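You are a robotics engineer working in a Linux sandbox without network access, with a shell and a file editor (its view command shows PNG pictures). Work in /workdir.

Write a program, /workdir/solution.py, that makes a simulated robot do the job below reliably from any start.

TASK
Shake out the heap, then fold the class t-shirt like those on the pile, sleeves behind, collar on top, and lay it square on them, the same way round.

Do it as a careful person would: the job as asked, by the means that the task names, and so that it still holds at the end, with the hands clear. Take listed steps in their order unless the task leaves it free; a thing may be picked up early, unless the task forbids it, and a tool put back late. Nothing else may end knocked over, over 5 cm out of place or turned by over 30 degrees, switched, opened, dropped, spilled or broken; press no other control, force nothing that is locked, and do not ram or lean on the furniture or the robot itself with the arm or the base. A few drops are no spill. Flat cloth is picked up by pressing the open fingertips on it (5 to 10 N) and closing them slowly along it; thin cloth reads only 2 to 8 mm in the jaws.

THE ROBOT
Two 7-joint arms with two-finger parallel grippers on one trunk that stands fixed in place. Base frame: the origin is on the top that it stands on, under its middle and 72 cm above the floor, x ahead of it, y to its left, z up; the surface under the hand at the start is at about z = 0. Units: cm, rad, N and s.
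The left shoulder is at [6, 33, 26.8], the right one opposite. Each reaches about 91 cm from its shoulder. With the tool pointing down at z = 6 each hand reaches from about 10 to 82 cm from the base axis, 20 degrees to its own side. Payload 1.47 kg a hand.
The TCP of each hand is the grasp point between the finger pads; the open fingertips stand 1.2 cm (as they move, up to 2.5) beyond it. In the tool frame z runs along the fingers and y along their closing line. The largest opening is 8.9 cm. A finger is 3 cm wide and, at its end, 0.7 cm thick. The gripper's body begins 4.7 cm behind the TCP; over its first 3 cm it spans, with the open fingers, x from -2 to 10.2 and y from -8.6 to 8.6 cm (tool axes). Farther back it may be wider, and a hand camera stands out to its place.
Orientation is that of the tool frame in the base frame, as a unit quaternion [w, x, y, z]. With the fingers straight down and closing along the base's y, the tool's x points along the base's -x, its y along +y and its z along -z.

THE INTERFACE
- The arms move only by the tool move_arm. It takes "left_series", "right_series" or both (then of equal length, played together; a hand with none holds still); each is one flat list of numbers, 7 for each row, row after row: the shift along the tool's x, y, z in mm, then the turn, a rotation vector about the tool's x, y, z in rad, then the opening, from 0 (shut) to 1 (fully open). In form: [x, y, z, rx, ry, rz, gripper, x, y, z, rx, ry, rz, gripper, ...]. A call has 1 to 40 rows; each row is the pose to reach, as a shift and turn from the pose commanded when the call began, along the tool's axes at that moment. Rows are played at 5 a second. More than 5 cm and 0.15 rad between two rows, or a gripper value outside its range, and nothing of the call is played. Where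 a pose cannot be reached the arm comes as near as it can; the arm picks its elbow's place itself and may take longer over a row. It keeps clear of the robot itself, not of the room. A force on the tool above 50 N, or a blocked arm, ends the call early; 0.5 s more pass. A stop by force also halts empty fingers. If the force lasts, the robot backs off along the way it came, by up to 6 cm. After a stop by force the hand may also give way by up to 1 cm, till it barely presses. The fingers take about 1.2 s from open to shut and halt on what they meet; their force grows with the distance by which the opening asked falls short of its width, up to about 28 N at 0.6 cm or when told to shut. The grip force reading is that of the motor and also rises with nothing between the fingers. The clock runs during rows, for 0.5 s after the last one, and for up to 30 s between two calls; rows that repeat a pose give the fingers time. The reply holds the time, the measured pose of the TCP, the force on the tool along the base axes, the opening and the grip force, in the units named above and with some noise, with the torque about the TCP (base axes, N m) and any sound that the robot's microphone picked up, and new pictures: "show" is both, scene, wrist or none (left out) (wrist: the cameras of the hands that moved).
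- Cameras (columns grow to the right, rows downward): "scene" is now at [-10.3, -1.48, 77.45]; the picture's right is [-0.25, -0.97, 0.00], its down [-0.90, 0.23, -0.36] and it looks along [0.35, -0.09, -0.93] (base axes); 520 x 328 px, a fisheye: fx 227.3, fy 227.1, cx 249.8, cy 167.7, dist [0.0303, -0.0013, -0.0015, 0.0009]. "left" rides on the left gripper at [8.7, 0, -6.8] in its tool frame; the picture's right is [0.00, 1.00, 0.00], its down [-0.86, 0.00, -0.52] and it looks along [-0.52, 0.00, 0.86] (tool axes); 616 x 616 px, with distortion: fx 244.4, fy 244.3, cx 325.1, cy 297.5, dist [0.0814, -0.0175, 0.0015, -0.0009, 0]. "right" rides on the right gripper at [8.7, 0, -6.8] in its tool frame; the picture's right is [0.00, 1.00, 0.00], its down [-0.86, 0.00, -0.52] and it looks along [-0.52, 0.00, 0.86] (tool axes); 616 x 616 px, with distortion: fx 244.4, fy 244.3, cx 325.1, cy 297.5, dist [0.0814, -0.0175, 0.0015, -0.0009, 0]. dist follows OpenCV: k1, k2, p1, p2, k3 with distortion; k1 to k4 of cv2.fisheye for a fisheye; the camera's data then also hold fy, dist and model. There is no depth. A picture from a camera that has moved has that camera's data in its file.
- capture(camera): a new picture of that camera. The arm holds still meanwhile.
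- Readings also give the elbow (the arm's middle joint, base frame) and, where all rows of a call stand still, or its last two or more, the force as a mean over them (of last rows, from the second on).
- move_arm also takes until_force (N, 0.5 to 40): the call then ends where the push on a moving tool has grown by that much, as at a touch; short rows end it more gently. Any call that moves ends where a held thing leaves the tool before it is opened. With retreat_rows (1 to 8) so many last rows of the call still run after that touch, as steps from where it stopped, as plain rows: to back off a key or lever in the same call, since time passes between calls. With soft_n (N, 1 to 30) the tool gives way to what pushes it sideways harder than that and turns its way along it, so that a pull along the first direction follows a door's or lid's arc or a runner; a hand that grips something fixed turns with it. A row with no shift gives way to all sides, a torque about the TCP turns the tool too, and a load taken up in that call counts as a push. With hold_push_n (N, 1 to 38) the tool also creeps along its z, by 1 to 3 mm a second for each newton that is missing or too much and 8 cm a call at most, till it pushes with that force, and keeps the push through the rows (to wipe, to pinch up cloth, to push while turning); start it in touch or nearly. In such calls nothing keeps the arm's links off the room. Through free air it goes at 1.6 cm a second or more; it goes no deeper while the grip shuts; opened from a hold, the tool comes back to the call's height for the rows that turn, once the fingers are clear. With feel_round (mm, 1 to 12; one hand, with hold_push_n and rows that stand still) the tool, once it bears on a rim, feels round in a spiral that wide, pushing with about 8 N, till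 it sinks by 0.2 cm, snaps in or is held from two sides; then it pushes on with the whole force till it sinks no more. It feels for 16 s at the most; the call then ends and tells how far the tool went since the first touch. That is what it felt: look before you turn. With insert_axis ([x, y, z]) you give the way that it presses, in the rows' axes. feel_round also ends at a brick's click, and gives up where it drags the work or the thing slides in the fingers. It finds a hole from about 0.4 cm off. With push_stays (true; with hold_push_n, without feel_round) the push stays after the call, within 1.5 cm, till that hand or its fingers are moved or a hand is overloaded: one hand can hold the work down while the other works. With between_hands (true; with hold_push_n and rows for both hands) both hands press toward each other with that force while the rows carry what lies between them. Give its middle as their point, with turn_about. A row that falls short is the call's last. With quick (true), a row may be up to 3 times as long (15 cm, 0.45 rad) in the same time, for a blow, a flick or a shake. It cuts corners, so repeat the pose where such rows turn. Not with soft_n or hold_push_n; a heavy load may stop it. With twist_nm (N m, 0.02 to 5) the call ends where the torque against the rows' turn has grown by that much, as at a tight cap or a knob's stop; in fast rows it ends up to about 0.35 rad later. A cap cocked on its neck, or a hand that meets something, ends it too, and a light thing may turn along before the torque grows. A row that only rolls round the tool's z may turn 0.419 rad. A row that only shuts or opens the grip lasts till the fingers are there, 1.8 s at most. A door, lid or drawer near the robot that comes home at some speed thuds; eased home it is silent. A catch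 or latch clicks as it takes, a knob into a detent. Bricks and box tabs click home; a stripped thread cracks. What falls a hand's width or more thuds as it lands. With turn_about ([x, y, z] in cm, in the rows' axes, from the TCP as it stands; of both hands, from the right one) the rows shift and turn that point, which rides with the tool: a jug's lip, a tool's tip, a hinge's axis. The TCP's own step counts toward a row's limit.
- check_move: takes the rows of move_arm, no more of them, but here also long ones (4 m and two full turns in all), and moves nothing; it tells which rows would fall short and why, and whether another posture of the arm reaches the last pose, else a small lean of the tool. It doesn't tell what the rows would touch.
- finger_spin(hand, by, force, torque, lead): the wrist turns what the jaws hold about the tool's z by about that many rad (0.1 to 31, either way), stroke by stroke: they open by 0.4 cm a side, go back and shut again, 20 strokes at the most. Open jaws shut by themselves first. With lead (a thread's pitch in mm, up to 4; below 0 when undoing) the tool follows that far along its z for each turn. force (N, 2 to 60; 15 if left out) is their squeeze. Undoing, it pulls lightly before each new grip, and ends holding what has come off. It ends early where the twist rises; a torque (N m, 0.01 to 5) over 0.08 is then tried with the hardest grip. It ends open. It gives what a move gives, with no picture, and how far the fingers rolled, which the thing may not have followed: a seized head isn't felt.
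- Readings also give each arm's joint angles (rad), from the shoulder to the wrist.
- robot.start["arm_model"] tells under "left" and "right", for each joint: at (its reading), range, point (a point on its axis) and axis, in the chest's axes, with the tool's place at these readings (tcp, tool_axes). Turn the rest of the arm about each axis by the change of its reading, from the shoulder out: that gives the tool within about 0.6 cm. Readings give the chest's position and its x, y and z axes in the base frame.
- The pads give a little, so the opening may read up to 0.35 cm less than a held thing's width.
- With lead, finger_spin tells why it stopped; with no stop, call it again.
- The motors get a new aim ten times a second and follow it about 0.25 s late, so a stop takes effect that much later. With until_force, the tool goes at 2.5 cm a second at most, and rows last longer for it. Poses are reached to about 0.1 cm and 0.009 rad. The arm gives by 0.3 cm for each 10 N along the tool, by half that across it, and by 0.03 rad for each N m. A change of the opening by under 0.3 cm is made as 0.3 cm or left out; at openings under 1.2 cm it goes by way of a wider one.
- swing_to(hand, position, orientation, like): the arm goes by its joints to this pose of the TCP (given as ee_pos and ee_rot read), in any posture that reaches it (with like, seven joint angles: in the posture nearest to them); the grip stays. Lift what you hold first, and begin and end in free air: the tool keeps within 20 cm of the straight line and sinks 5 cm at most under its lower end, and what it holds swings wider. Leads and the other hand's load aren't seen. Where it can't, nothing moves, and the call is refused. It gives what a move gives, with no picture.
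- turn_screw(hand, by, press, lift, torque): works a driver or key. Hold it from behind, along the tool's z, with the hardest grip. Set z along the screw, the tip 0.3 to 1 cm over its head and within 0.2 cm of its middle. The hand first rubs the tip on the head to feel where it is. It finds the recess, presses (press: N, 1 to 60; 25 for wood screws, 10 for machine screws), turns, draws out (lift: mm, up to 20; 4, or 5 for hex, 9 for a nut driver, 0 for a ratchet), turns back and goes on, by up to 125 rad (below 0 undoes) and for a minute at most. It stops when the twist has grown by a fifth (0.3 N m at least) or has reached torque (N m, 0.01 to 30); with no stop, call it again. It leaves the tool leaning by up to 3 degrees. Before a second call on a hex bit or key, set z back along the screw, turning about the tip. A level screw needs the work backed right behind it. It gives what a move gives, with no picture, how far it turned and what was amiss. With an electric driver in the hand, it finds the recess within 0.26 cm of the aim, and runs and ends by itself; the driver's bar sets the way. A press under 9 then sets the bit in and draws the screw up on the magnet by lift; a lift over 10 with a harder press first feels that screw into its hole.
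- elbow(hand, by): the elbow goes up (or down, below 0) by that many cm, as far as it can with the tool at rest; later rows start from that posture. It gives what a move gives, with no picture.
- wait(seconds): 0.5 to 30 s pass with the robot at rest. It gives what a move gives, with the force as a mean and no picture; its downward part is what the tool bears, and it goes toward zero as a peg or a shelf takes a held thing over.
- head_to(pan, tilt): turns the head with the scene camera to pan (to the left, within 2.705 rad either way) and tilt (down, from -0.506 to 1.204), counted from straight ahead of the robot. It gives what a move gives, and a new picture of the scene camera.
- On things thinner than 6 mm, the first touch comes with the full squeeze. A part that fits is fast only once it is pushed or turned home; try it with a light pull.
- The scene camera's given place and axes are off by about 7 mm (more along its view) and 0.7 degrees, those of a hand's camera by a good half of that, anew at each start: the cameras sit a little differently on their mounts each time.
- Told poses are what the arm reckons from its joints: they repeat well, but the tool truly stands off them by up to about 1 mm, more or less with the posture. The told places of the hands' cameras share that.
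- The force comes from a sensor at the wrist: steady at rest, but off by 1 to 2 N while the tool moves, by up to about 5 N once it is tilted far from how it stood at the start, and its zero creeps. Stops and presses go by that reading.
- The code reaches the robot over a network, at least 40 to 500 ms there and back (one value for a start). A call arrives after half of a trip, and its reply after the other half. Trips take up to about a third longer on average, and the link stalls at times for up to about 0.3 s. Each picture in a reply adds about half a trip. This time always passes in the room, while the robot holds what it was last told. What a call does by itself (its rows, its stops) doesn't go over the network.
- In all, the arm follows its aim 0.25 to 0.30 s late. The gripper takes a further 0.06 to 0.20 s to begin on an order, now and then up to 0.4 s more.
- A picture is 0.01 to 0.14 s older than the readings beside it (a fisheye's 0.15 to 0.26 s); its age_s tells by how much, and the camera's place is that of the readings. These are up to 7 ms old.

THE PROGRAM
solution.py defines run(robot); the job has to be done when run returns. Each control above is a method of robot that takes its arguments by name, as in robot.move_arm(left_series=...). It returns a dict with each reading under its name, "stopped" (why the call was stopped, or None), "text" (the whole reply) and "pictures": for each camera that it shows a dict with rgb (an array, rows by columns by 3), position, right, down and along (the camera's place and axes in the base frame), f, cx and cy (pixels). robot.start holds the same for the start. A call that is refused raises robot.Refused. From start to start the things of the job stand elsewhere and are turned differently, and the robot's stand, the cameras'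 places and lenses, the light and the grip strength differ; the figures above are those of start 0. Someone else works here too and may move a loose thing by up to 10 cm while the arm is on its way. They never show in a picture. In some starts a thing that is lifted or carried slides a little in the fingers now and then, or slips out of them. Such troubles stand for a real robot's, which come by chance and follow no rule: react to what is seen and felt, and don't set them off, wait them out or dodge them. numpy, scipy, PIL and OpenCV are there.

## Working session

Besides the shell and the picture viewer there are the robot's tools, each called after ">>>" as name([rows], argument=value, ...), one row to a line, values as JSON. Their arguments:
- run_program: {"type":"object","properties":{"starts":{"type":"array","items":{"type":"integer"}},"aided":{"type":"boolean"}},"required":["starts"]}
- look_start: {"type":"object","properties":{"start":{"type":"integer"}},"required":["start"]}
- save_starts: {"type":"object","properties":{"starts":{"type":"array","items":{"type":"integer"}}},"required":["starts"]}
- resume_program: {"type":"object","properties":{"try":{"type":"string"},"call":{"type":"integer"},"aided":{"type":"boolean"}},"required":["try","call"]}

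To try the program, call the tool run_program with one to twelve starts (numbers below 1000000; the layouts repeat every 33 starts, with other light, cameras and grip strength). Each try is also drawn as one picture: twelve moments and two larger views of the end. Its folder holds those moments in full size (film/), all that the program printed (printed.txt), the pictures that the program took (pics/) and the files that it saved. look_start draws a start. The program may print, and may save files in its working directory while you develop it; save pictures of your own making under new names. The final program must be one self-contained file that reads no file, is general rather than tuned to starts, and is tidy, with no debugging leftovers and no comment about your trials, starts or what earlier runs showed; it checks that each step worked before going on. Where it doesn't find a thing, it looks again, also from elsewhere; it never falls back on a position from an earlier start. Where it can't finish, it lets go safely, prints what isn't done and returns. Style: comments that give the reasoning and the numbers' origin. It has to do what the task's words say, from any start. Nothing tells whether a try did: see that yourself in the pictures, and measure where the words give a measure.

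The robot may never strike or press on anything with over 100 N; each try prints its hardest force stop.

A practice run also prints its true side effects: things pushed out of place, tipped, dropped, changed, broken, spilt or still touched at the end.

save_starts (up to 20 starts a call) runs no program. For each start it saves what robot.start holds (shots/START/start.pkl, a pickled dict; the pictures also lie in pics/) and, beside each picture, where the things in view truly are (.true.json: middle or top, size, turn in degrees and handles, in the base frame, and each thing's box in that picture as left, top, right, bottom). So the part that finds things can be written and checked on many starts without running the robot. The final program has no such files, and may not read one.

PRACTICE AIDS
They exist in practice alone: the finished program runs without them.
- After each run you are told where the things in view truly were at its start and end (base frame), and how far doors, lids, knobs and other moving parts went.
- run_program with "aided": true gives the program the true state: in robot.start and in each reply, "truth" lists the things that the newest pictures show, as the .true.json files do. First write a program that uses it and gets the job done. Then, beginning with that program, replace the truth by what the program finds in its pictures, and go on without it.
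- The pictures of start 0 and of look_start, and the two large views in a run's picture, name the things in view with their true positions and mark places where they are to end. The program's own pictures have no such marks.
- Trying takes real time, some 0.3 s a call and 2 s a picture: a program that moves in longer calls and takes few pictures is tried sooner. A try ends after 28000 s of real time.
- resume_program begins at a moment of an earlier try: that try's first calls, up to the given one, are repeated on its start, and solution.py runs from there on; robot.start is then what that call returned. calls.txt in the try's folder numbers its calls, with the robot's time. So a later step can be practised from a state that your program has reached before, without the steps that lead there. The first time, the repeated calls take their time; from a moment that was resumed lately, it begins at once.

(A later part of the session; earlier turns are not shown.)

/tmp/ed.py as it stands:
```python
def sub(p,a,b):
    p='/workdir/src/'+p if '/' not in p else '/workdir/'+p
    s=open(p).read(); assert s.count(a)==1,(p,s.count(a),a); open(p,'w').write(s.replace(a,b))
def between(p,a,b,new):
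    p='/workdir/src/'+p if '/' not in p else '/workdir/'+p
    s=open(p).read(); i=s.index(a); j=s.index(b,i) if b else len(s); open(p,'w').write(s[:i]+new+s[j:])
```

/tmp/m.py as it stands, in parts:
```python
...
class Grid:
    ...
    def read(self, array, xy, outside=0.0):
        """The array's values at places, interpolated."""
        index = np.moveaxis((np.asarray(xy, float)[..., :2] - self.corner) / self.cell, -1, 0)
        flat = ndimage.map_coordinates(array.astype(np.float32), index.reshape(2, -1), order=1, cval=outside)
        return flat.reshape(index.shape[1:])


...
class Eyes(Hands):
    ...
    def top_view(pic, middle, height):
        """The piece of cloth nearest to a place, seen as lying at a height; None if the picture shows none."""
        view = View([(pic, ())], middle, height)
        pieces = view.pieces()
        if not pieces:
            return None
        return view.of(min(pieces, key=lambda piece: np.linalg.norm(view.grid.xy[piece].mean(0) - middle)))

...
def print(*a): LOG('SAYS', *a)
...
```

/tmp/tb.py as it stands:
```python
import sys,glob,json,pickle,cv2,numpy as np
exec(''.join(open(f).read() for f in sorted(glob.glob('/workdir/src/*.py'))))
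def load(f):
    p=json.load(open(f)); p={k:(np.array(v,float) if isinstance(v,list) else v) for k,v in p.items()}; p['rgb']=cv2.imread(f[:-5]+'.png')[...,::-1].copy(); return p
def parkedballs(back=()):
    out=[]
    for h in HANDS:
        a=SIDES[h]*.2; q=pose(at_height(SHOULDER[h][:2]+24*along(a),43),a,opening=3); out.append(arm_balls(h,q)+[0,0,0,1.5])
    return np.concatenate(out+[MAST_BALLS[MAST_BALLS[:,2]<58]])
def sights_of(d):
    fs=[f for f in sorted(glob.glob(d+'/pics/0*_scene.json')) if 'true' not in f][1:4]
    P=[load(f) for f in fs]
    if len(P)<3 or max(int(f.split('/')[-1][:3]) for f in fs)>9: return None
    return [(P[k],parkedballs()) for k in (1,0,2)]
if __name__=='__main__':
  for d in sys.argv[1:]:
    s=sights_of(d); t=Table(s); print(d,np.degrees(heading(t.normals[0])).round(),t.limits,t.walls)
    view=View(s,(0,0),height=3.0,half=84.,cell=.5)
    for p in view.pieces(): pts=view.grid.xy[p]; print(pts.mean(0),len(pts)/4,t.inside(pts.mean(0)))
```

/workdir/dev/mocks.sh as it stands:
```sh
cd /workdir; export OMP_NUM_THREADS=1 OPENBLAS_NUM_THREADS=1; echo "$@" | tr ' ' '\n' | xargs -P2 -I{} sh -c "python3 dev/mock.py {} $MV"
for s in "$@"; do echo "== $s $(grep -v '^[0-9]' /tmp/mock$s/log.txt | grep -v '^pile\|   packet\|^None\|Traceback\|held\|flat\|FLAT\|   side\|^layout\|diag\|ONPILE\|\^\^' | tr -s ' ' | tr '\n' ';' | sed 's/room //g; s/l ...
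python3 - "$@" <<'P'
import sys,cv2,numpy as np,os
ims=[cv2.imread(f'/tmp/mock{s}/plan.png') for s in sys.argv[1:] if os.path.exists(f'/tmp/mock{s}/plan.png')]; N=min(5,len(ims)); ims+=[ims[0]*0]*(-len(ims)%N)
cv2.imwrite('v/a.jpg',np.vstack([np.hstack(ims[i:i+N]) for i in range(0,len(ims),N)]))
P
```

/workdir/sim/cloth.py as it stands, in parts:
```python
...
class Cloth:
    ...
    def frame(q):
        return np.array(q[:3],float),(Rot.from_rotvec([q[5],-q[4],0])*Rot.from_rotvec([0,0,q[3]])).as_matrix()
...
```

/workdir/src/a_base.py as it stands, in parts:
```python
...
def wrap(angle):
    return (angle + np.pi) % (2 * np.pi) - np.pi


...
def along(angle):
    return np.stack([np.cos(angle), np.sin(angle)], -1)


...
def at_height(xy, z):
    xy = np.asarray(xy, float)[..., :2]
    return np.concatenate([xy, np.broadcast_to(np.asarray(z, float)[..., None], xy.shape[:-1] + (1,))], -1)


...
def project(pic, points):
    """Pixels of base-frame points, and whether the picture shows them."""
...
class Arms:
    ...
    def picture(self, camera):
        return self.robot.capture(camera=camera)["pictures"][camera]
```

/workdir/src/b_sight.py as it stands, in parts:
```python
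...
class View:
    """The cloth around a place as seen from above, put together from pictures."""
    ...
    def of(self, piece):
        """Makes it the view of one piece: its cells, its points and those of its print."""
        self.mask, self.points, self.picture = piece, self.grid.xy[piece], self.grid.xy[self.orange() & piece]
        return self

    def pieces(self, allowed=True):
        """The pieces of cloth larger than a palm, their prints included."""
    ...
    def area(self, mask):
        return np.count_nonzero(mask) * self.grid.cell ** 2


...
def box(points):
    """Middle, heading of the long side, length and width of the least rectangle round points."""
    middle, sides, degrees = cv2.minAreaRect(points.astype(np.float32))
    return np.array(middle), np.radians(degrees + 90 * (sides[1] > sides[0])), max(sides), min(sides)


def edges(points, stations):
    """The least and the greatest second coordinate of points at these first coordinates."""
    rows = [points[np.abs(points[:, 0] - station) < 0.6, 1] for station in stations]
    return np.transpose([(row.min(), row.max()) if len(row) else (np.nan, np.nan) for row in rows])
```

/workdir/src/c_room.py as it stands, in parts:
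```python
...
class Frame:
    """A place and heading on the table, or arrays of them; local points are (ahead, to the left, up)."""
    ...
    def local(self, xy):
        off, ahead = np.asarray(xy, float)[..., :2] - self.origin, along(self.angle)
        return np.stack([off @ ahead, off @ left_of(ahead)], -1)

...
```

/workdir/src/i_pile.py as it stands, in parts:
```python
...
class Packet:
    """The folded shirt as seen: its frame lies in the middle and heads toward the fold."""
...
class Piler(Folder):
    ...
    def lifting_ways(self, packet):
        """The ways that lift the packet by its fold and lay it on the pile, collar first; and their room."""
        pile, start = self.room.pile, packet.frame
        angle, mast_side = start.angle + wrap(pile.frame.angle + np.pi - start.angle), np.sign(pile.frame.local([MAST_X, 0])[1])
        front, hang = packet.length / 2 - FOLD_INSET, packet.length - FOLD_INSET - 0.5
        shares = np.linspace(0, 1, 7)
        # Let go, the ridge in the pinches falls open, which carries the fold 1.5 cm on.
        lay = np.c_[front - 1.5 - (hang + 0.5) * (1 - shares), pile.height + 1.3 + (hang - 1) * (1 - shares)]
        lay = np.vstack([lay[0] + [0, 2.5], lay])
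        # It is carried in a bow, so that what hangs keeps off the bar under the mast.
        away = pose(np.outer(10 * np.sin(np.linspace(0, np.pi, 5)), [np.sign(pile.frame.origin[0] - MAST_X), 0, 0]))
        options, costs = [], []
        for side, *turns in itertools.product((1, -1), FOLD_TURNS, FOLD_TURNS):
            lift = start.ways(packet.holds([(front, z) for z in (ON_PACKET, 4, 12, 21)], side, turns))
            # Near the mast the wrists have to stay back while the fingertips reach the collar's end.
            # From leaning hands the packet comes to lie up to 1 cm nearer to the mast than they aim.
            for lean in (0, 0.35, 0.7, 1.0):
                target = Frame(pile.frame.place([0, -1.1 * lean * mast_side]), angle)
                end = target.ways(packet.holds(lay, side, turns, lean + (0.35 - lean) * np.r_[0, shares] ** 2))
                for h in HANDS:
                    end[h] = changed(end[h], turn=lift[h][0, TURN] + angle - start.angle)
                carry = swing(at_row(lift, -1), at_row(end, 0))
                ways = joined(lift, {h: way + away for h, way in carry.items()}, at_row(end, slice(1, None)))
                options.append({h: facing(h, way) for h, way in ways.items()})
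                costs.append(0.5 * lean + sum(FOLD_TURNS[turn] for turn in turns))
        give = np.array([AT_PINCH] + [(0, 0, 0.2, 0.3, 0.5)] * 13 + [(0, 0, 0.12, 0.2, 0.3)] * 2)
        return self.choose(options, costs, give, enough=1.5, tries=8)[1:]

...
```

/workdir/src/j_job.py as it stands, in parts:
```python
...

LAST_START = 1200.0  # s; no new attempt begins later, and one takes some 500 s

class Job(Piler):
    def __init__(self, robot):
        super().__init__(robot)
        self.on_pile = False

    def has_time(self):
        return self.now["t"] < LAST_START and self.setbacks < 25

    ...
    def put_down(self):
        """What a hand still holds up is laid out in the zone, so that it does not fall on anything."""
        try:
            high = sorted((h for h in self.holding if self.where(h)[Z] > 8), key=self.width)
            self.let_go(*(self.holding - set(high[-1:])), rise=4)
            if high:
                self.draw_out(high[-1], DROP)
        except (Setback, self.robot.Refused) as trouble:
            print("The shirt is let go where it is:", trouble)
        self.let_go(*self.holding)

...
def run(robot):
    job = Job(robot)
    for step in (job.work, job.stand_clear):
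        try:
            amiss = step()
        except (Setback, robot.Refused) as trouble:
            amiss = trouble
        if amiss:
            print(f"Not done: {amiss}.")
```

View /workdir/v/a.jpg

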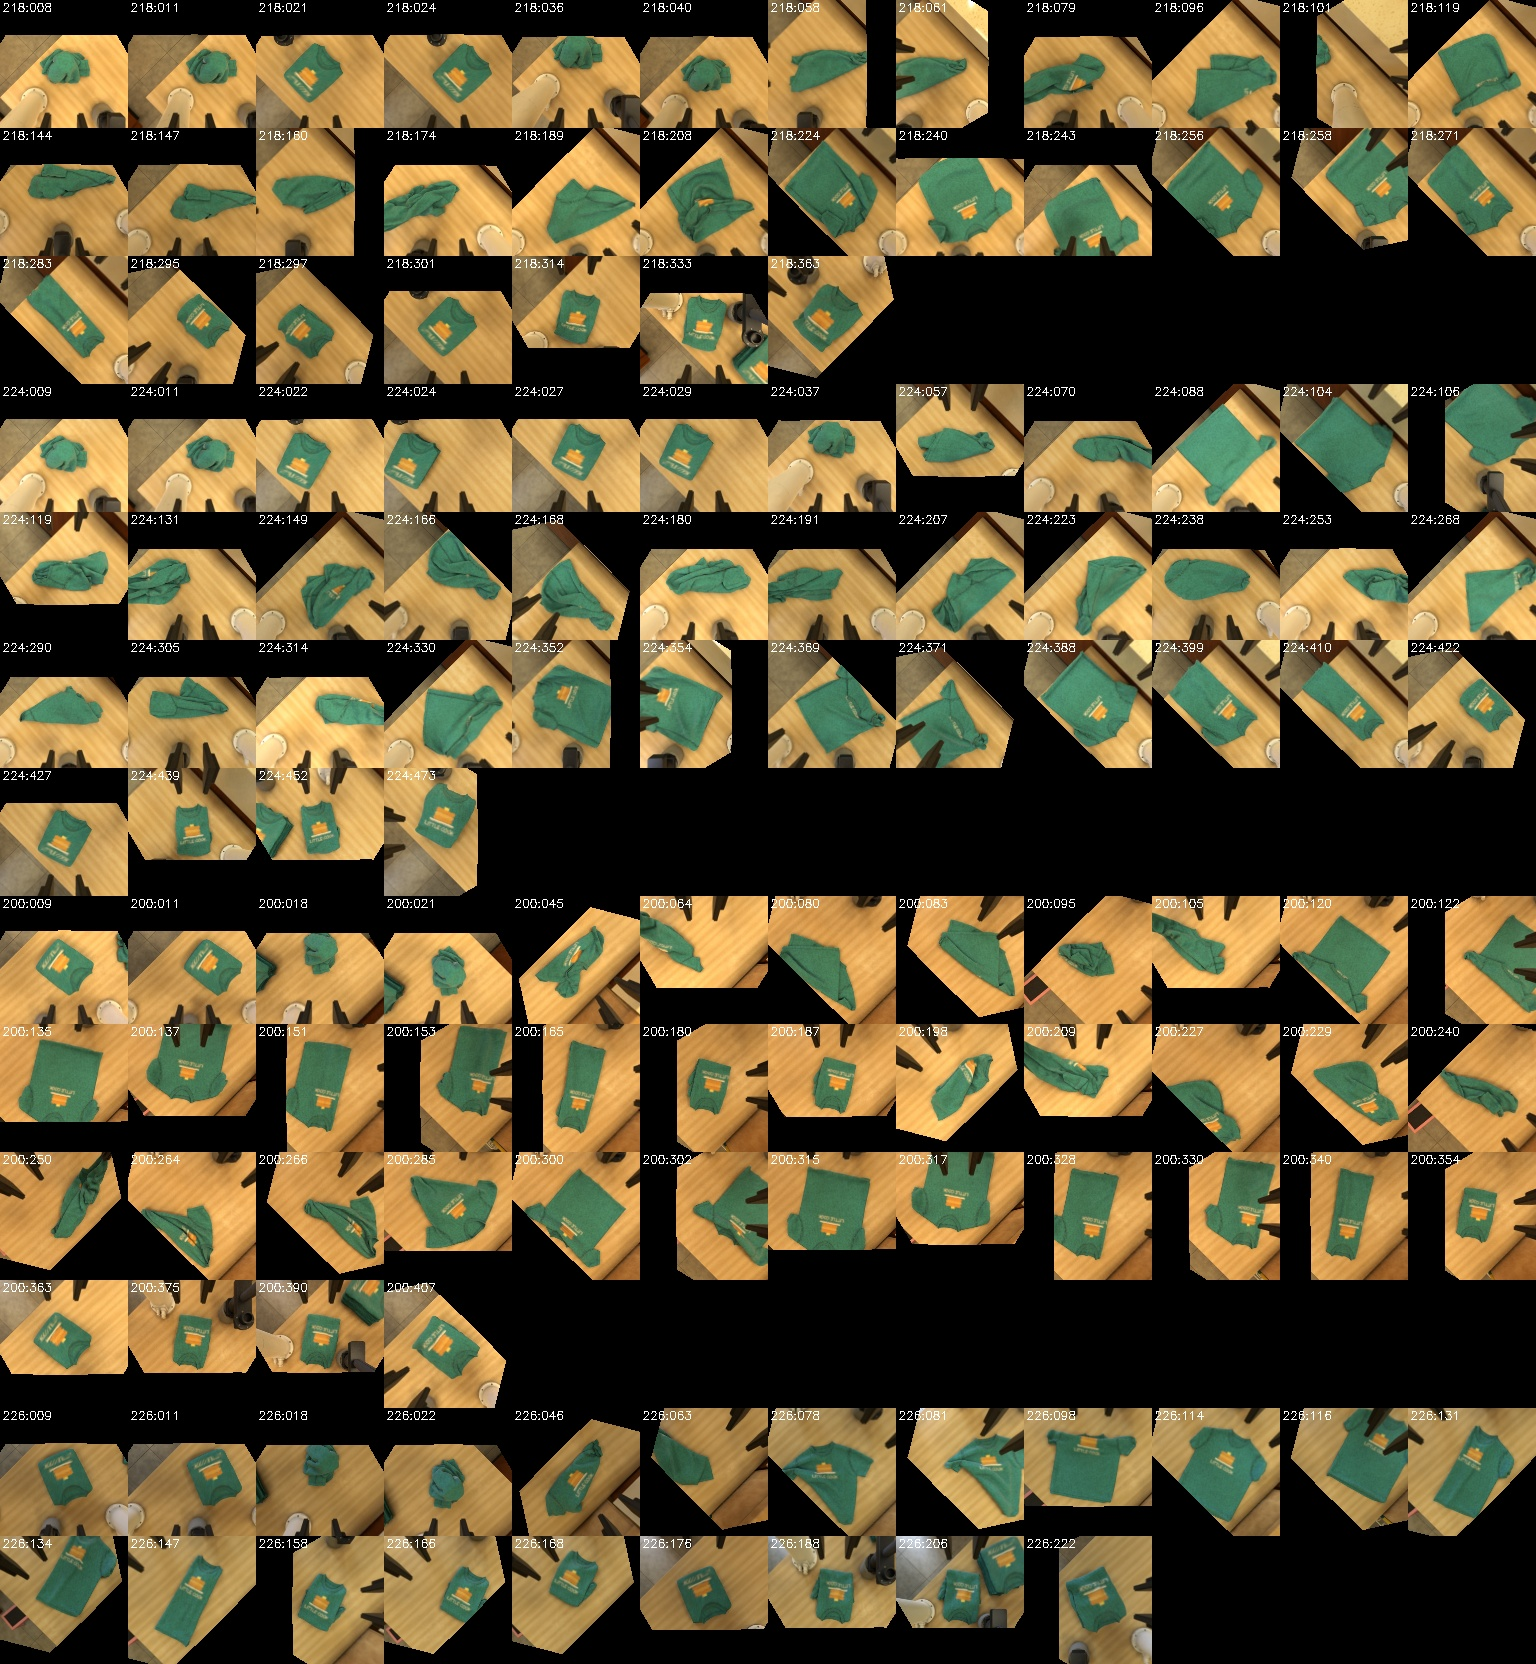

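```bash
cd /workdir; cp solution.py old/final033.py; cat > /tmp/e4.py <<'P'
import sys; sys.path.insert(0,'/tmp')
from ed import *
sub('i_pile.py','-1.1 * lean * mast_side','-0.75 * lean * mast_side')
sub('i_pile.py','comes to lie up to 1 cm nearer to the mast than they aim.','comes to lie some 0.5 cm nearer to the mast than they aim.')
sub('j_job.py','LAST_START = 1200.0  # s; no new attempt begins later, and one takes some 500 s','LAST_START = 1800.0  # s; no new attempt begins later: one takes some 500 s, so this leaves room for four')
sub('j_job.py','''        self.on_pile = False

    def has_time''','''        self.on_pile = False
        self.troubles = (Setback, robot.Refused, ValueError)  # the last comes of an outline too odd to be measured

    def has_time''')
s=open('/workdir/src/j_job.py').read()
s=s.replace('except (Setback, self.robot.Refused) as trouble','except self.troubles as trouble').replace('except (Setback, robot.Refused) as trouble','except job.troubles as trouble')
open('/workdir/src/j_job.py','w').write(s)
P
python3 /tmp/e4.py; diff -r old/src033 src; cat src/*.py dev/dbg.py > solution.py; MV="T=400" W=200 sh dev/mocks.sh 5 7; cat src/*.py > solution.py; python3 -m py_compile solution.py; cp -r src old/src034; grep -c "development only" solution.py
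```

```text
diff -r old/src033/i_pile.py src/i_pile.py
190c190
<             # From leaning hands the packet comes to lie up to 1 cm nearer to the mast than they aim.
---
>             # From leaning hands the packet comes to lie some 0.5 cm nearer to the mast than they aim.
192c192
<                 target = Frame(pile.frame.place([0, -1.1 * lean * mast_side]), angle)
---
>                 target = Frame(pile.frame.place([0, -0.75 * lean * mast_side]), angle)
diff -r old/src033/j_job.py src/j_job.py
5c5
< LAST_START = 1200.0  # s; no new attempt begins later, and one takes some 500 s
---
> LAST_START = 1800.0  # s; no new attempt begins later: one takes some 500 s, so this leaves room for four
11a12
>         self.troubles = (Setback, robot.Refused, ValueError)  # the last comes of an outline too odd to be measured
44c45
<         except (Setback, self.robot.Refused) as trouble:
---
>         except self.troubles as trouble:
86c87
<             except (Setback, self.robot.Refused) as trouble:
---
>             except self.troubles as trouble:
104c105
<         except (Setback, robot.Refused) as trouble:
---
>         except job.troubles as trouble:
== 5 bf 1: -0.3 -1: -0.1;bf 1: 1.8 -1: 0.9;final L-1: 32,-21 108 L1: 18,-21 51 S1: 23,-14 51 S-1: 44,5 -153; sleeves -1; hem [1]; station -3.6,15.0 174; T3 lr 62 -0.6 0.19;SAYS At 340 s: the folded shirt i 271 t=598.5 c=35]
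== 7 bf 1: 0.7 -1: -0.5;bf 1: 3.0 -1: 3.1;final L1: -54,16 -12 L-1: -17,1 153 S-1: -20,5 141 S1: -50,19 -6; sleeves -1; hem [1]; station 9.2,11.9 -12; T3 lr 6 1.1 0.05;SAYS At 333 s: the folded shirt is no 260 t=578.8 c=45]
0
```

>>> run_program(starts=[198,199,201,202,203,204,205,208,214,217,223,227])

```text
start 198: the program ran to its end; ended at 397 s after 179 calls; force stops 0; side effects: none; picture: runs/034_start198/film.png
truly, at the start (base frame, cm): teal class t-shirt middle [43.2, -37.4, 3.2], its own corners (two of the hem, then the upper outer ends) [[49.1, -32.0, 0.1], [44.0, -37.2, 0.1], [33.1, -32.9, 0.1], [52.3, -39.9, 0.1]], the middle of its top edge [35.3, -40.9, 0.5], 21% lying open; folded class t-shirt middle [29.6, -9.4, 5.2], turned 141.0 degrees; folded class t-shirt middle [29.7, -9.9, 3.1], turned 142.0 degrees; folded class t-shirt middle [29.1, -9.9, 1.0], turned 140.0 degrees
truly, at the end (base frame, cm): teal class t-shirt middle [30.7, -9.3, 7.9], its own corners (two of the hem, then the upper outer ends) [[27.0, -15.7, 6.7], [26.4, -10.8, 7.5], [27.8, -15.0, 7.9], [27.3, -12.8, 6.7]], the middle of its top edge [23.1, -18.4, 6.4], 26% lying open
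truly, parts that move: flags drawer slides from 0 (shut) to 220 (open) mm: 0 at the start, 0 to 0 on the way, 0 at the end; candles drawer slides from 0 (shut) to 220 (open) mm: 0 at the start, 0 to 0 on the way, 0 at the end

start 199: the program ran to its end; ended at 888 s after 373 calls; force stops 0; side effects: none; picture: runs/034_start199/film.png
truly, at the start (base frame, cm): teal class t-shirt middle [20.2, 1.6, 3.2], its own corners (two of the hem, then the upper outer ends) [[14.1, 6.7, 0.1], [20.0, 2.3, 0.1], [17.2, -9.0, 0.1], [21.4, 11.0, 0.1]], the middle of its top edge [24.9, -5.7, 0.5], 21% lying open
truly, at the end (base frame, cm): teal class t-shirt middle [-27.6, -16.4, 7.9], its own corners (two of the hem, then the upper outer ends) [[-22.9, -18.2, 6.6], [-28.8, -21.3, 7.1], [-27.4, -23.4, 6.3], [-26.6, -21.7, 7.2]], the middle of its top edge [-17.9, -25.5, 6.5], 28% lying open; folded class t-shirt middle [-26.2, -18.1, 5.2], turned -139.0 degrees; folded class t-shirt middle [-26.4, -18.4, 3.1], turned -138.0 degrees
At 102 s: the cloth is not in the left hand.
At 467 s: the folded shirt has cloth sticking out.

start 201: the program ran to its end; ended at 487 s after 235 calls; force stops 0; side effects: none; picture: runs/034_start201/film.png
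truly, at the start (base frame, cm): teal class t-shirt middle [29.6, 9.5, 3.2], its own corners (two of the hem, then the upper outer ends) [[23.9, 15.0, 0.1], [29.4, 10.2, 0.1], [25.7, -0.9, 0.1], [31.5, 18.7, 0.1]], the middle of its top edge [33.6, 1.8, 0.5], 21% lying open
truly, at the end (base frame, cm): teal class t-shirt middle [-19.5, -14.2, 7.6], its own corners (two of the hem, then the upper outer ends) [[-9.2, -17.2, 6.1], [-24.5, -21.3, 7.9], [-15.5, -21.4, 7.7], [-16.6, -19.7, 6.5]], the middle of its top edge [-13.9, -24.9, 6.4], 30% lying open; folded class t-shirt middle [-20.0, -16.3, 5.2], turned -160.0 degrees; folded class t-shirt middle [-19.9, -16.0, 3.1], turned -159.0 degrees
At 243 s: a hand falls short of where it is sent.

start 202: the program ran to its end; ended at 449 s after 199 calls; force stops 0; side effects: none; picture: runs/034_start202/film.png
truly, at the start (base frame, cm): teal class t-shirt middle [24.2, 5.4, 3.2], its own corners (two of the hem, then the upper outer ends) [[16.6, 7.9, 0.1], [23.7, 5.9, 0.1], [25.1, -5.7, 0.1], [21.9, 14.5, 0.1]], the middle of its top edge [31.1, 0.1, 0.5], 20% lying open
truly, at the end (base frame, cm): teal class t-shirt middle [-19.9, -12.1, 8.0], its own corners (two of the hem, then the upper outer ends) [[-14.3, -10.9, 6.9], [-16.2, -15.6, 6.5], [-13.9, -11.8, 7.3], [-15.5, -13.8, 6.3]], the middle of its top edge [-8.3, -17.2, 6.4], 27% lying open; folded class t-shirt middle [-18.5, -13.7, 5.2], turned -115.0 degrees; folded class t-shirt middle [-18.4, -13.9, 3.1], turned -115.0 degrees

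start 203: the program ran to its end; ended at 480 s after 210 calls; force stops 0; side effects: none; picture: runs/034_start203/film.png
truly, at the start (base frame, cm): teal class t-shirt middle [26.0, 4.0, 3.2], its own corners (two of the hem, then the upper outer ends) [[21.2, 10.3, 0.1], [26.0, 4.8, 0.1], [20.6, -5.6, 0.1], [29.3, 12.9, 0.1]], the middle of its top edge [28.9, -4.2, 0.5], 21% lying open
truly, at the end (base frame, cm): teal class t-shirt middle [-20.0, -13.4, 7.6], its own corners (two of the hem, then the upper outer ends) [[-11.9, -17.2, 6.8], [-24.5, -20.9, 6.9], [-18.0, -19.0, 6.3], [-17.4, -20.2, 6.3]], the middle of its top edge [-16.1, -25.5, 6.3], 32% lying open; folded class t-shirt middle [-19.7, -14.2, 5.2], turned -164.0 degrees; folded class t-shirt middle [-19.6, -13.9, 3.1], turned -163.0 degrees

start 204: the program ran to its end; ended at 529 s after 238 calls; force stops 0; side effects: none; picture: runs/034_start204/film.png
truly, at the start (base frame, cm): teal class t-shirt middle [19.7, 10.1, 3.2], its own corners (two of the hem, then the upper outer ends) [[13.1, 14.5, 0.1], [19.4, 10.8, 0.1], [17.6, -0.7, 0.1], [20.0, 19.6, 0.1]], the middle of its top edge [25.0, 3.2, 0.5], 20% lying open
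truly, at the end (base frame, cm): teal class t-shirt middle [-26.1, -9.7, 7.8], its own corners (two of the hem, then the upper outer ends) [[-20.3, -10.5, 6.9], [-25.4, -17.7, 7.7], [-23.2, -14.6, 6.7], [-20.8, -12.4, 7.1]], the middle of its top edge [-15.4, -17.3, 6.4], 29% lying open; folded class t-shirt middle [-24.4, -10.3, 5.2], turned -121.0 degrees

start 205: the program ran to its end; ended at 425 s after 195 calls; force stops 0; side effects: none; picture: runs/034_start205/film.png
truly, at the start (base frame, cm): teal class t-shirt middle [36.9, -43.6, 3.2], its own corners (two of the hem, then the upper outer ends) [[41.4, -37.1, 0.1], [37.6, -43.3, 0.1], [26.1, -41.5, 0.1], [46.4, -44.0, 0.1]], the middle of its top edge [30.0, -48.9, 0.5], 20% lying open; folded class t-shirt middle [33.3, -6.2, 5.2], turned 124.0 degrees; folded class t-shirt middle [32.8, -5.6, 3.1], turned 124.0 degrees; folded class t-shirt middle [32.4, -5.6, 1.0], turned 123.0 degrees
truly, at the end (base frame, cm): teal class t-shirt middle [34.1, -6.0, 7.9], its own corners (two of the hem, then the upper outer ends) [[29.2, -12.1, 6.9], [25.8, -6.7, 6.6], [30.4, -10.7, 7.9], [30.1, -8.7, 7.5]], the middle of its top edge [25.4, -12.6, 6.8], 25% lying open
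truly, parts that move: flags drawer slides from 0 (shut) to 220 (open) mm: 0 at the start, 0 to 0 on the way, 0 at the end; candles drawer slides from 0 (shut) to 220 (open) mm: 0 at the start, 0 to 0 on the way, 0 at the end

start 208: the program ran to its end; ended at 473 s after 214 calls; force stops 0; side effects: none; picture: runs/034_start208/film.png
truly, at the start (base frame, cm): teal class t-shirt middle [16.6, 11.2, 3.2], its own corners (two of the hem, then the upper outer ends) [[9.7, 15.2, 0.1], [16.2, 11.9, 0.1], [15.3, 0.3, 0.1], [16.3, 20.7, 0.1]], the middle of its top edge [22.3, 4.7, 0.5], 21% lying open
truly, at the end (base frame, cm): teal class t-shirt middle [-24.3, -1.6, 7.5], its own corners (two of the hem, then the upper outer ends) [[-13.2, -2.9, 6.9], [-27.8, -7.0, 6.9], [-19.1, -6.2, 7.1], [-22.3, -8.3, 6.3]], the middle of its top edge [-18.6, -13.7, 6.4], 32% lying open

start 214: the program ran to its end; ended at 421 s after 183 calls; force stops 0; side effects: none; picture: runs/034_start214/film.png
truly, at the start (base frame, cm): teal class t-shirt middle [21.3, 21.5, 3.2], its own corners (two of the hem, then the upper outer ends) [[16.6, 27.9, 0.1], [21.2, 22.2, 0.1], [15.7, 12.0, 0.1], [24.8, 30.3, 0.1]], the middle of its top edge [24.0, 13.2, 0.5], 21% lying open
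truly, at the end (base frame, cm): teal class t-shirt middle [-25.7, -6.3, 8.0], its own corners (two of the hem, then the upper outer ends) [[-20.6, -7.5, 7.4], [-25.8, -13.2, 6.7], [-20.7, -8.5, 8.7], [-23.0, -11.9, 6.3]], the middle of its top edge [-18.2, -16.3, 6.4], 28% lying open; folded class t-shirt middle [-23.7, -7.3, 5.2], turned -138.0 degrees

start 217: the program ran to its end; ended at 725 s after 323 calls; force stops 0; side effects: none; picture: runs/034_start217/film.png
truly, at the start (base frame, cm): teal class t-shirt middle [22.6, 14.5, 3.2], its own corners (two of the hem, then the upper outer ends) [[15.8, 18.6, 0.1], [22.3, 15.2, 0.1], [21.2, 3.6, 0.1], [22.3, 24.0, 0.1]], the middle of its top edge [28.3, 8.0, 0.5], 21% lying open
truly, at the end (base frame, cm): teal class t-shirt middle [-28.2, -7.9, 7.9], its own corners (two of the hem, then the upper outer ends) [[-21.5, -12.3, 7.8], [-30.9, -14.6, 6.9], [-26.9, -13.5, 6.3], [-28.2, -11.3, 7.4]], the middle of its top edge [-22.3, -19.4, 6.4], 29% lying open; folded class t-shirt middle [-27.5, -9.4, 5.2], turned -158.0 degrees
At 219 s: the cloth is not in the right hand.
At 360 s: the cloth is not in the left hand.

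start 223: the program ran to its end; ended at 605 s after 256 calls; force stops 0; side effects: none; picture: runs/034_start223/film.png
truly, at the start (base frame, cm): teal class t-shirt middle [21.9, 6.9, 3.2], its own corners (two of the hem, then the upper outer ends) [[15.8, 11.9, 0.1], [21.7, 7.6, 0.1], [18.9, -3.8, 0.1], [23.0, 16.3, 0.1]], the middle of its top edge [26.6, -0.5, 0.5], 21% lying open
truly, at the end (base frame, cm): teal class t-shirt middle [-26.5, -9.1, 7.8], its own corners (two of the hem, then the upper outer ends) [[-18.9, -9.0, 6.6], [-25.5, -12.1, 6.6], [-25.5, -16.9, 6.3], [-20.4, -13.4, 7.5]], the middle of its top edge [-15.5, -15.9, 6.1], 30% lying open; folded class t-shirt middle [-25.2, -8.1, 5.2], turned -119.0 degrees

start 227: the program ran to its end; ended at 757 s after 308 calls; force stops 0; side effects: none; picture: runs/034_start227/film.png
truly, at the start (base frame, cm): teal class t-shirt middle [23.0, 6.1, 3.2], its own corners (two of the hem, then the upper outer ends) [[18.0, 12.3, 0.1], [22.9, 6.9, 0.1], [17.9, -3.7, 0.1], [26.0, 15.1, 0.1]], the middle of its top edge [26.1, -2.0, 0.5], 21% lying open
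truly, at the end (base frame, cm): teal class t-shirt middle [-21.1, -6.8, 7.8], its own corners (two of the hem, then the upper outer ends) [[-15.6, -8.5, 6.4], [-18.4, -11.0, 6.9], [-18.5, -13.7, 6.3], [-19.2, -10.5, 7.4]], the middle of its top edge [-12.2, -16.5, 6.2], 27% lying open; folded class t-shirt middle [-20.4, -8.1, 5.2], turned -136.0 degrees
At 323 s: a side of the shirt does not stay folded under.
```

```bash
cd /workdir; cmp solution.py runs/034_start198/solution.py && echo same; grep -o "10:([^)]*)" dev/mock.py; grep -h '^pile ' runs/*_start10/log.txt runs/*_start76/log.txt runs/*_start109/log.txt 2>/dev/null | head -4
cat > /tmp/d034.txt <<'P'
{198:((29.6,-9.4,141),(30.7,-9.3),(23.1,-18.4)),
199:((-26.2,-18.1,-139),(-27.6,-16.4),(-17.9,-25.5)),
201:((-20.0,-16.3,-160),(-19.5,-14.2),(-13.9,-24.9)),
202:((-18.5,-13.7,-115),(-19.9,-12.1),(-8.3,-17.2)),
203:((-19.7,-14.2,-164),(-20.0,-13.4),(-16.1,-25.5)),
204:((-24.4,-10.3,-121),(-26.1,-9.7),(-15.4,-17.3)),
205:((33.3,-6.2,124),(34.1,-6.0),(25.4,-12.6)),
208:((-23.4,-3.1,-156),(-24.3,-1.6),(-18.6,-13.7)),
214:((-23.7,-7.3,-138),(-25.7,-6.3),(-18.2,-16.3)),
217:((-27.5,-9.4,-158),(-28.2,-7.9),(-22.3,-19.4)),
223:((-25.2,-8.1,-119),(-26.5,-9.1),(-15.5,-15.9)),
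227:((-20.4,-8.1,-136),(-21.1,-6.8),(-12.2,-16.5))}
P
python3 /tmp/fin.py 034 /tmp/d034.txt
```

```text
same
10:(-23.4,-3.1,-66)
pile -23.9,-3.3 -64.7 21.6,17.8,4.8 variant 0 [{'name': 'folded class t-shirt', 'centre': [-23.6, -3.5, 1.0], 'size': [18.9, 22.9, 2.1], 'yaw': -157.0, 'tilt': 0, 'foot_top_z': [-0.2, 2.2]}]
pile -23.9,-3.3 -64.7
pile -23.8,-3.3 -64.8 21.4,17.7,5.0 along along 7
pile -23.8,-3.3 -65.0 21.5,17.7,4.8 5.0 0.6
198 edges vs pile (collar,left | fold,right) [-0.5 -0.2] [-0.9 -1.9] LW [21.5 16.8] w [14.5 15.3 16.  17.  17.4] true mid [-0.8  0.8] neck [11.1  0.6] rough 6
199 edges vs pile (collar,left | fold,right) [-0.3 -0.2] [ 0.2 -1.1] LW [22.7 17.7] w [15.6 16.6 17.4 17.9 18.1] true mid [-2.2  0.1] neck [11.   1.4] rough 4
201 edges vs pile (collar,left | fold,right) [-0.7  1.5] [-0.3 -0.1] LW [21.9 20.4] w [17.6 19.3 21.2 20.6 18.4] true mid [-1.8  1.2] neck [10.2  2.8] rough 6
202 edges vs pile (collar,left | fold,right) [-0.3  1. ] [-0.3 -1.7] LW [22.4 18.2] w [15.9 16.7 18.1 18.5 18.8] true mid [-1.9  0.9] neck [10.7  1.1] rough 6
203 edges vs pile (collar,left | fold,right) [-0.2  1.1] [-0.3  0.7] LW [22.5 20.8] w [16.7 18.4 20.6 21.8 20.1] true mid [-0.9 -0.1] neck [11.9  0.3] rough 6
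204 edges vs pile (collar,left | fold,right) [-0.3 -0.7] [0.9 0.5] LW [23.4 18.7] w [17.4 17.5 18.7 19.3 19.2] true mid [-1.8 -0.4] neck [11.3 -1.4] rough 7
205 edges vs pile (collar,left | fold,right) [-1.2  0.1] [-0.5 -1. ] LW [21.2 18. ] w [16.9 17.  17.6 18.6 18.5] true mid [-0.8  0.3] neck [10.1  0.9] rough 7
208 edges vs pile (collar,left | fold,right) [0.1 0.4] [0.9 0.7] LW [23.9 20. ] w [17.3 19.  19.9 20.2 19.6] true mid [-1.7 -0.2] neck [11.6  0.1] rough 5
214 edges vs pile (collar,left | fold,right) [-1.1 -0.7] [-0.4  0. ] LW [21.5 18.3] w [16.6 17.2 18.8 18.6 18.3] true mid [-2.1 -0.8] neck [10.4 -1.9] rough 5
217 edges vs pile (collar,left | fold,right) [-0.4 -0.5] [ 0.5 -0.5] LW [23.  17.9] w [15.2 17.2 18.2 17.8 17.7] true mid [-1.7 -0.1] neck [11.2  1.1] rough 5
223 edges vs pile (collar,left | fold,right) [ 0.5 -1. ] [-0.7  1.3] LW [22.7 19.2] w [16.9 17.4 19.  20.  19.8] true mid [-0.7 -1.5] neck [12.3 -2.1] rough 5
227 edges vs pile (collar,left | fold,right) [ 0.8 -0.6] [-0.5 -0.3] LW [23.2 18.1] w [15.6 16.5 17.5 18.4 18.9] true mid [-1.4  0.4] neck [11.7  0.1] rough 6
```

View /workdir/v/a.png

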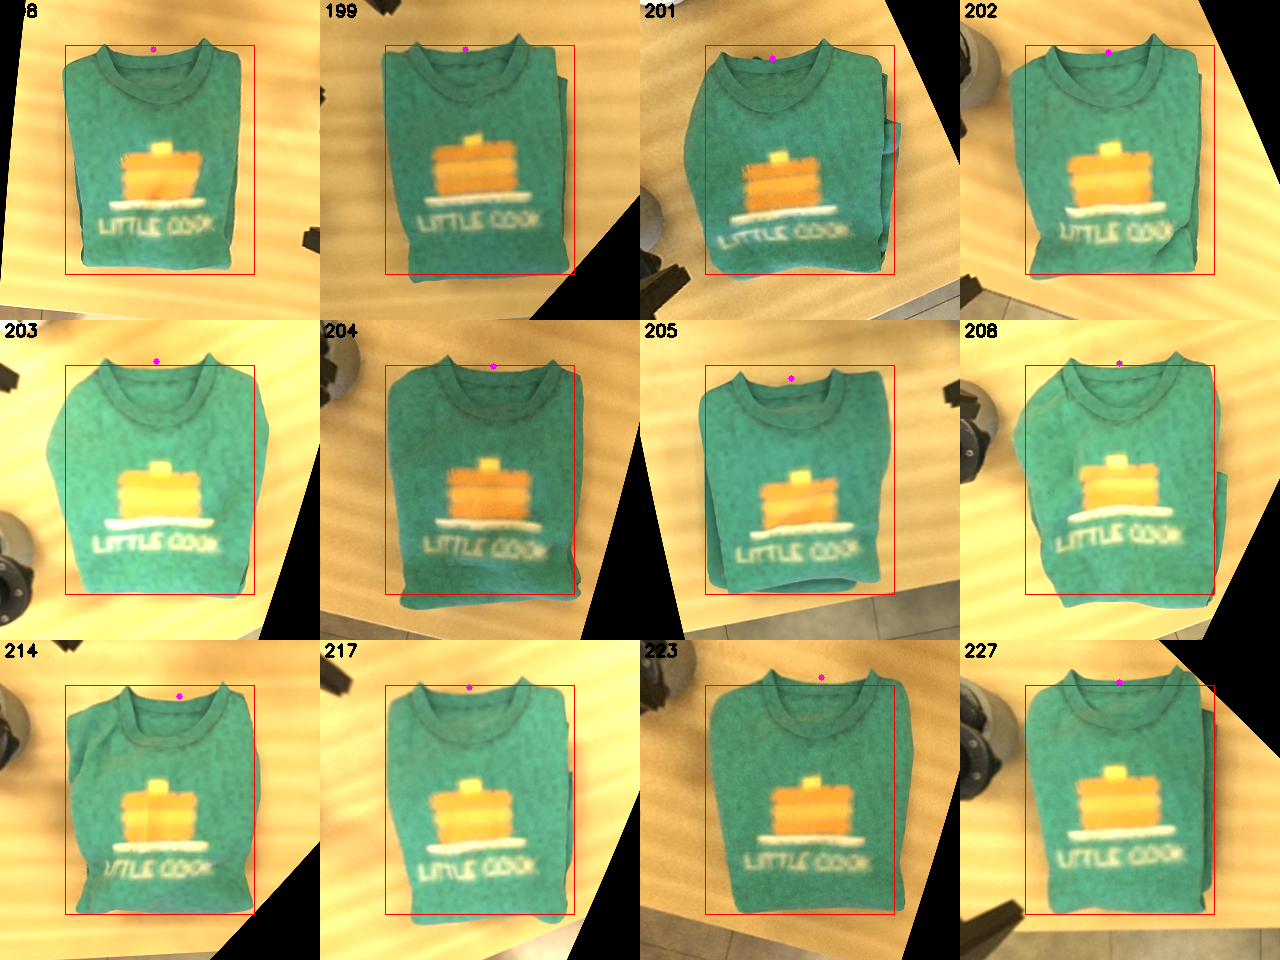

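```bash
cd /workdir; cat > /tmp/strict.py <<'P'
import sys,re,os; sys.path.insert(0,'/tmp')
from tb import *
def pics(run,s): return [f for f in sorted(glob.glob(f'runs/{run}_start{s}/pics/*.json'),key=lambda f:int(os.path.basename(f).split('_')[0])) if 'true' not in f and 'scene' not in f]
if __name__=='__main__':
  for run in sys.argv[1:]:
    for s,(pile,mid,neck) in eval(open(f'/tmp/d{run}.txt').read()).items():
        fs=pics(run,s); fr=Frame(pile[:2],np.radians(pile[2]+90)); pic=load(fs[-1]); level=7.85
        v=Eyes.top_view(pic,fr.origin,level); eye=fr.local(pic['position']); loc=fr.local(v.points)
        loc=eye+(loc-eye)*(1+.06*loc[:,:1]/(pic['position'][2]-level)); lo,hi=loc.min(0),loc.max(0)
        w=None
        for f in fs[-2:-6:-1]:
            p=load(f); V=View([(p,())],p['position'][:2],1.8); c=[q for q in V.pieces(np.linalg.norm(V.grid.xy-fr.origin,axis=-1)>13) if V.area(q)>300]
            if c:
                V.of(c[0]); m,a,l,ww=box(V.points); a+=np.pi*((V.picture.mean(0)-m)@along(a)<0); pk=Packet(V,Frame(m,a))
                w=(pk.frame.origin.round(),round(np.degrees(wrap(pk.frame.angle))),round(pk.length,1),np.diff(edges(pk.frame.local(V.points),[9,4.5,0,-4,-7]),axis=0)[0].round(1)); break
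        print(run,s,'pile',pile[0],pile[2],'over C,L',(hi-[11.45,9.45]).round(1),'F,R',(-lo-[11.45,9.45]).round(1),'LW',(hi-lo).round(1),'| before',*(w or ()))
P
python3 /tmp/strict.py 033 034; python3 - <<'P'
import sys,os; sys.path.insert(0,'/tmp'); os.chdir('/workdir')
from strict import *
rows=[]
for s in (201,203,208,217):
    t=[]
    for f in pics('034',s)[-8:]:
        pic=load(f); V=View([(pic,())],pic['position'][:2],1.5); c=V.pieces(); 
        mid=min((V.grid.xy[q].mean(0) for q in c),key=lambda m:np.linalg.norm(m-pic['position'][:2])) if c else pic['position'][:2]
        g=np.arange(-24,24,.25); l=mid+np.stack(np.meshgrid(-g,-g,indexing='ij'),-1); px,seen=project(pic,at_height(l,1.5))
        im=cv2.remap(pic['rgb'][...,::-1].copy(),px[...,0].astype('f4'),px[...,1].astype('f4'),cv2.INTER_LINEAR); im[~seen]=0
        cv2.putText(im,f"{s}:{os.path.basename(f).split('_')[0]}",(2,11),0,.4,(255,255,255),1); t.append(im)
    rows.append(np.hstack(t))
cv2.imwrite('v/a.jpg',np.vstack(rows))
P
```

```text
033 206 pile -22.9 -103 over C,L [ 0.6 -0.3] F,R [1.  1.7] LW [24.5 20.3] | before [-6. 16.] 170 25.1 [16.9 17.8 18.8 18.9 17.8]
033 215 pile -28.2 -106.7 over C,L [ 1.4 -1. ] F,R [-0.4  0.9] LW [23.9 18.8] | before [-6. 16.] 166 25.2 [16.2 16.8 17.8 17.2 17.5]
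033 221 pile -23.9 -126 over C,L [ 0.1 -0.7] F,R [ 0.2 -0.3] LW [23.2 17.9] | before [-3. 13.] 170 24.2 [15.8 16.  17.1 16.3 15.7]
033 226 pile 25.8 113 over C,L [0.5 0.8] F,R [-0.2 -0.4] LW [23.1 19.3] | before [13. 13.] -2 25.6 [15.  19.  20.5 16.8 17. ]
033 229 pile -21.1 -136 over C,L [-0.1 -0.9] F,R [-0.2 -0.5] LW [22.6 17.6] | before [-3. 14.] 171 24.3 [15.5 17.2 18.  16.4 15.9]
033 207 pile -20.0 -129 over C,L [ 0.6 -1.2] F,R [0.3 1.6] LW [23.8 19.3] | before [-4. 14.] 170 24.3 [16.3 16.9 17.5 16.9 17. ]
033 212 pile 30.4 134 over C,L [0.4 0.7] F,R [ 0.7 -0.4] LW [24.  19.2] | before [ 9. 12.] -9 25.4 [15.8 17.1 18.6 18.5 17.8]
033 230 pile -22.5 -124 over C,L [-0.1 -0.4] F,R [ 0.1 -0.6] LW [22.9 18. ] | before [-4. 16.] 167 24.5 [16.4 17.2 18.3 17.8 16.7]
033 200 pile 29.7 143 over C,L [ 0.2 -0.2] F,R [ 0.2 -1.6] LW [23.3 17.1] | before [ 9. 14.] -11 24.6 [15.2 16.  16.2 15.9 15.3]
033 218 pile -21.9 -137 over C,L [0.7 0.4] F,R [0.7 0.2] LW [24.3 19.5] | before [-4. 16.] 169 25.4 [16.  17.8 17.9 18.1 18.5]
033 224 pile -25.9 -117.3 over C,L [ 1.  -0.2] F,R [-0.7  0.7] LW [23.1 19.4] | before [-25. -28.] -168 24.5 [15.8 16.7 16.  15.7 15.2]
033 211 pile -22.0 -122 over C,L [0.5 0.1] F,R [-0.6 -0.1] LW [22.7 18.9] | before [-4. 15.] 174 24.7 [16.9 17.3 18.1 18.1 17.1]
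034 198 pile 29.6 141 over C,L [0.3 0.2] F,R [-0.6 -1.6] LW [22.6 17.5] | before [ 9. 12.] -8 24.2 [15.1 15.6 16.5 17.5 16.4]
034 199 pile -26.2 -139 over C,L [0.8 0.2] F,R [ 0.5 -0.7] LW [24.2 18.4] | before [-3. 15.] 172 25.9 [16.7 17.1 17.2 16.7 16.4]
034 201 pile -20.0 -160 over C,L [0.3 2. ] F,R [0.3 0.6] LW [23.6 21.5] | before [-3. 14.] 169 24.9 [16.2 17.  18.5 17.6 16.7]
034 202 pile -18.5 -115 over C,L [0.8 1.4] F,R [ 0.3 -1.4] LW [24.  18.9] | before [-3. 14.] 170 25.2 [15.9 16.4 17.  16.8 16.3]
034 203 pile -19.7 -164 over C,L [1.  1.8] F,R [0.2 1.3] LW [24.1 22. ] | before [-3. 15.] 176 25.2 [16.6 17.3 18.3 18.4 17.6]
034 204 pile -24.4 -121 over C,L [ 0.6 -0.3] F,R [1.4 0.7] LW [24.9 19.3] | before [-6. 16.] 169 25.9 [16.8 17.4 18.6 16.8 16.7]
034 205 pile 33.3 124 over C,L [-0.7  0.6] F,R [-0.2 -0.6] LW [22.  18.9] | before [  9. -12.] 16 23.4 [16.2 16.1 17.5 18.1 17.7]
034 208 pile -23.4 -156 over C,L [1.  1.1] F,R [1.3 1.1] LW [25.1 21. ] | before [-22. -28.] -156 24.7 [16.  17.7 17.8 16.  15.9]
034 214 pile -23.7 -138 over C,L [-0.1 -0.3] F,R [-0.2  0.4] LW [22.6 19.1] | before [-7. 16.] 168 24.5 [17.7 17.7 18.3 18.2 17.8]
034 217 pile -27.5 -158 over C,L [ 0.6 -0.3] F,R [ 0.9 -0.2] LW [24.4 18.5] | before [-3. 16.] 171 25.3 [15.8 17.9 18.8 18.2 17. ]
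034 223 pile -25.2 -119 over C,L [ 1.1 -0.6] F,R [-0.3  1.7] LW [23.7 20. ] | before [-7. 16.] 166 24.8 [17.9 19.  19.9 20.  19.5]
034 227 pile -20.4 -136 over C,L [ 1.6 -0. ] F,R [-0.3  0. ] LW [24.2 18.9] | before [-2. 13.] 173 25.5 [15.8 16.8 17.7 16.7 16. ]
```

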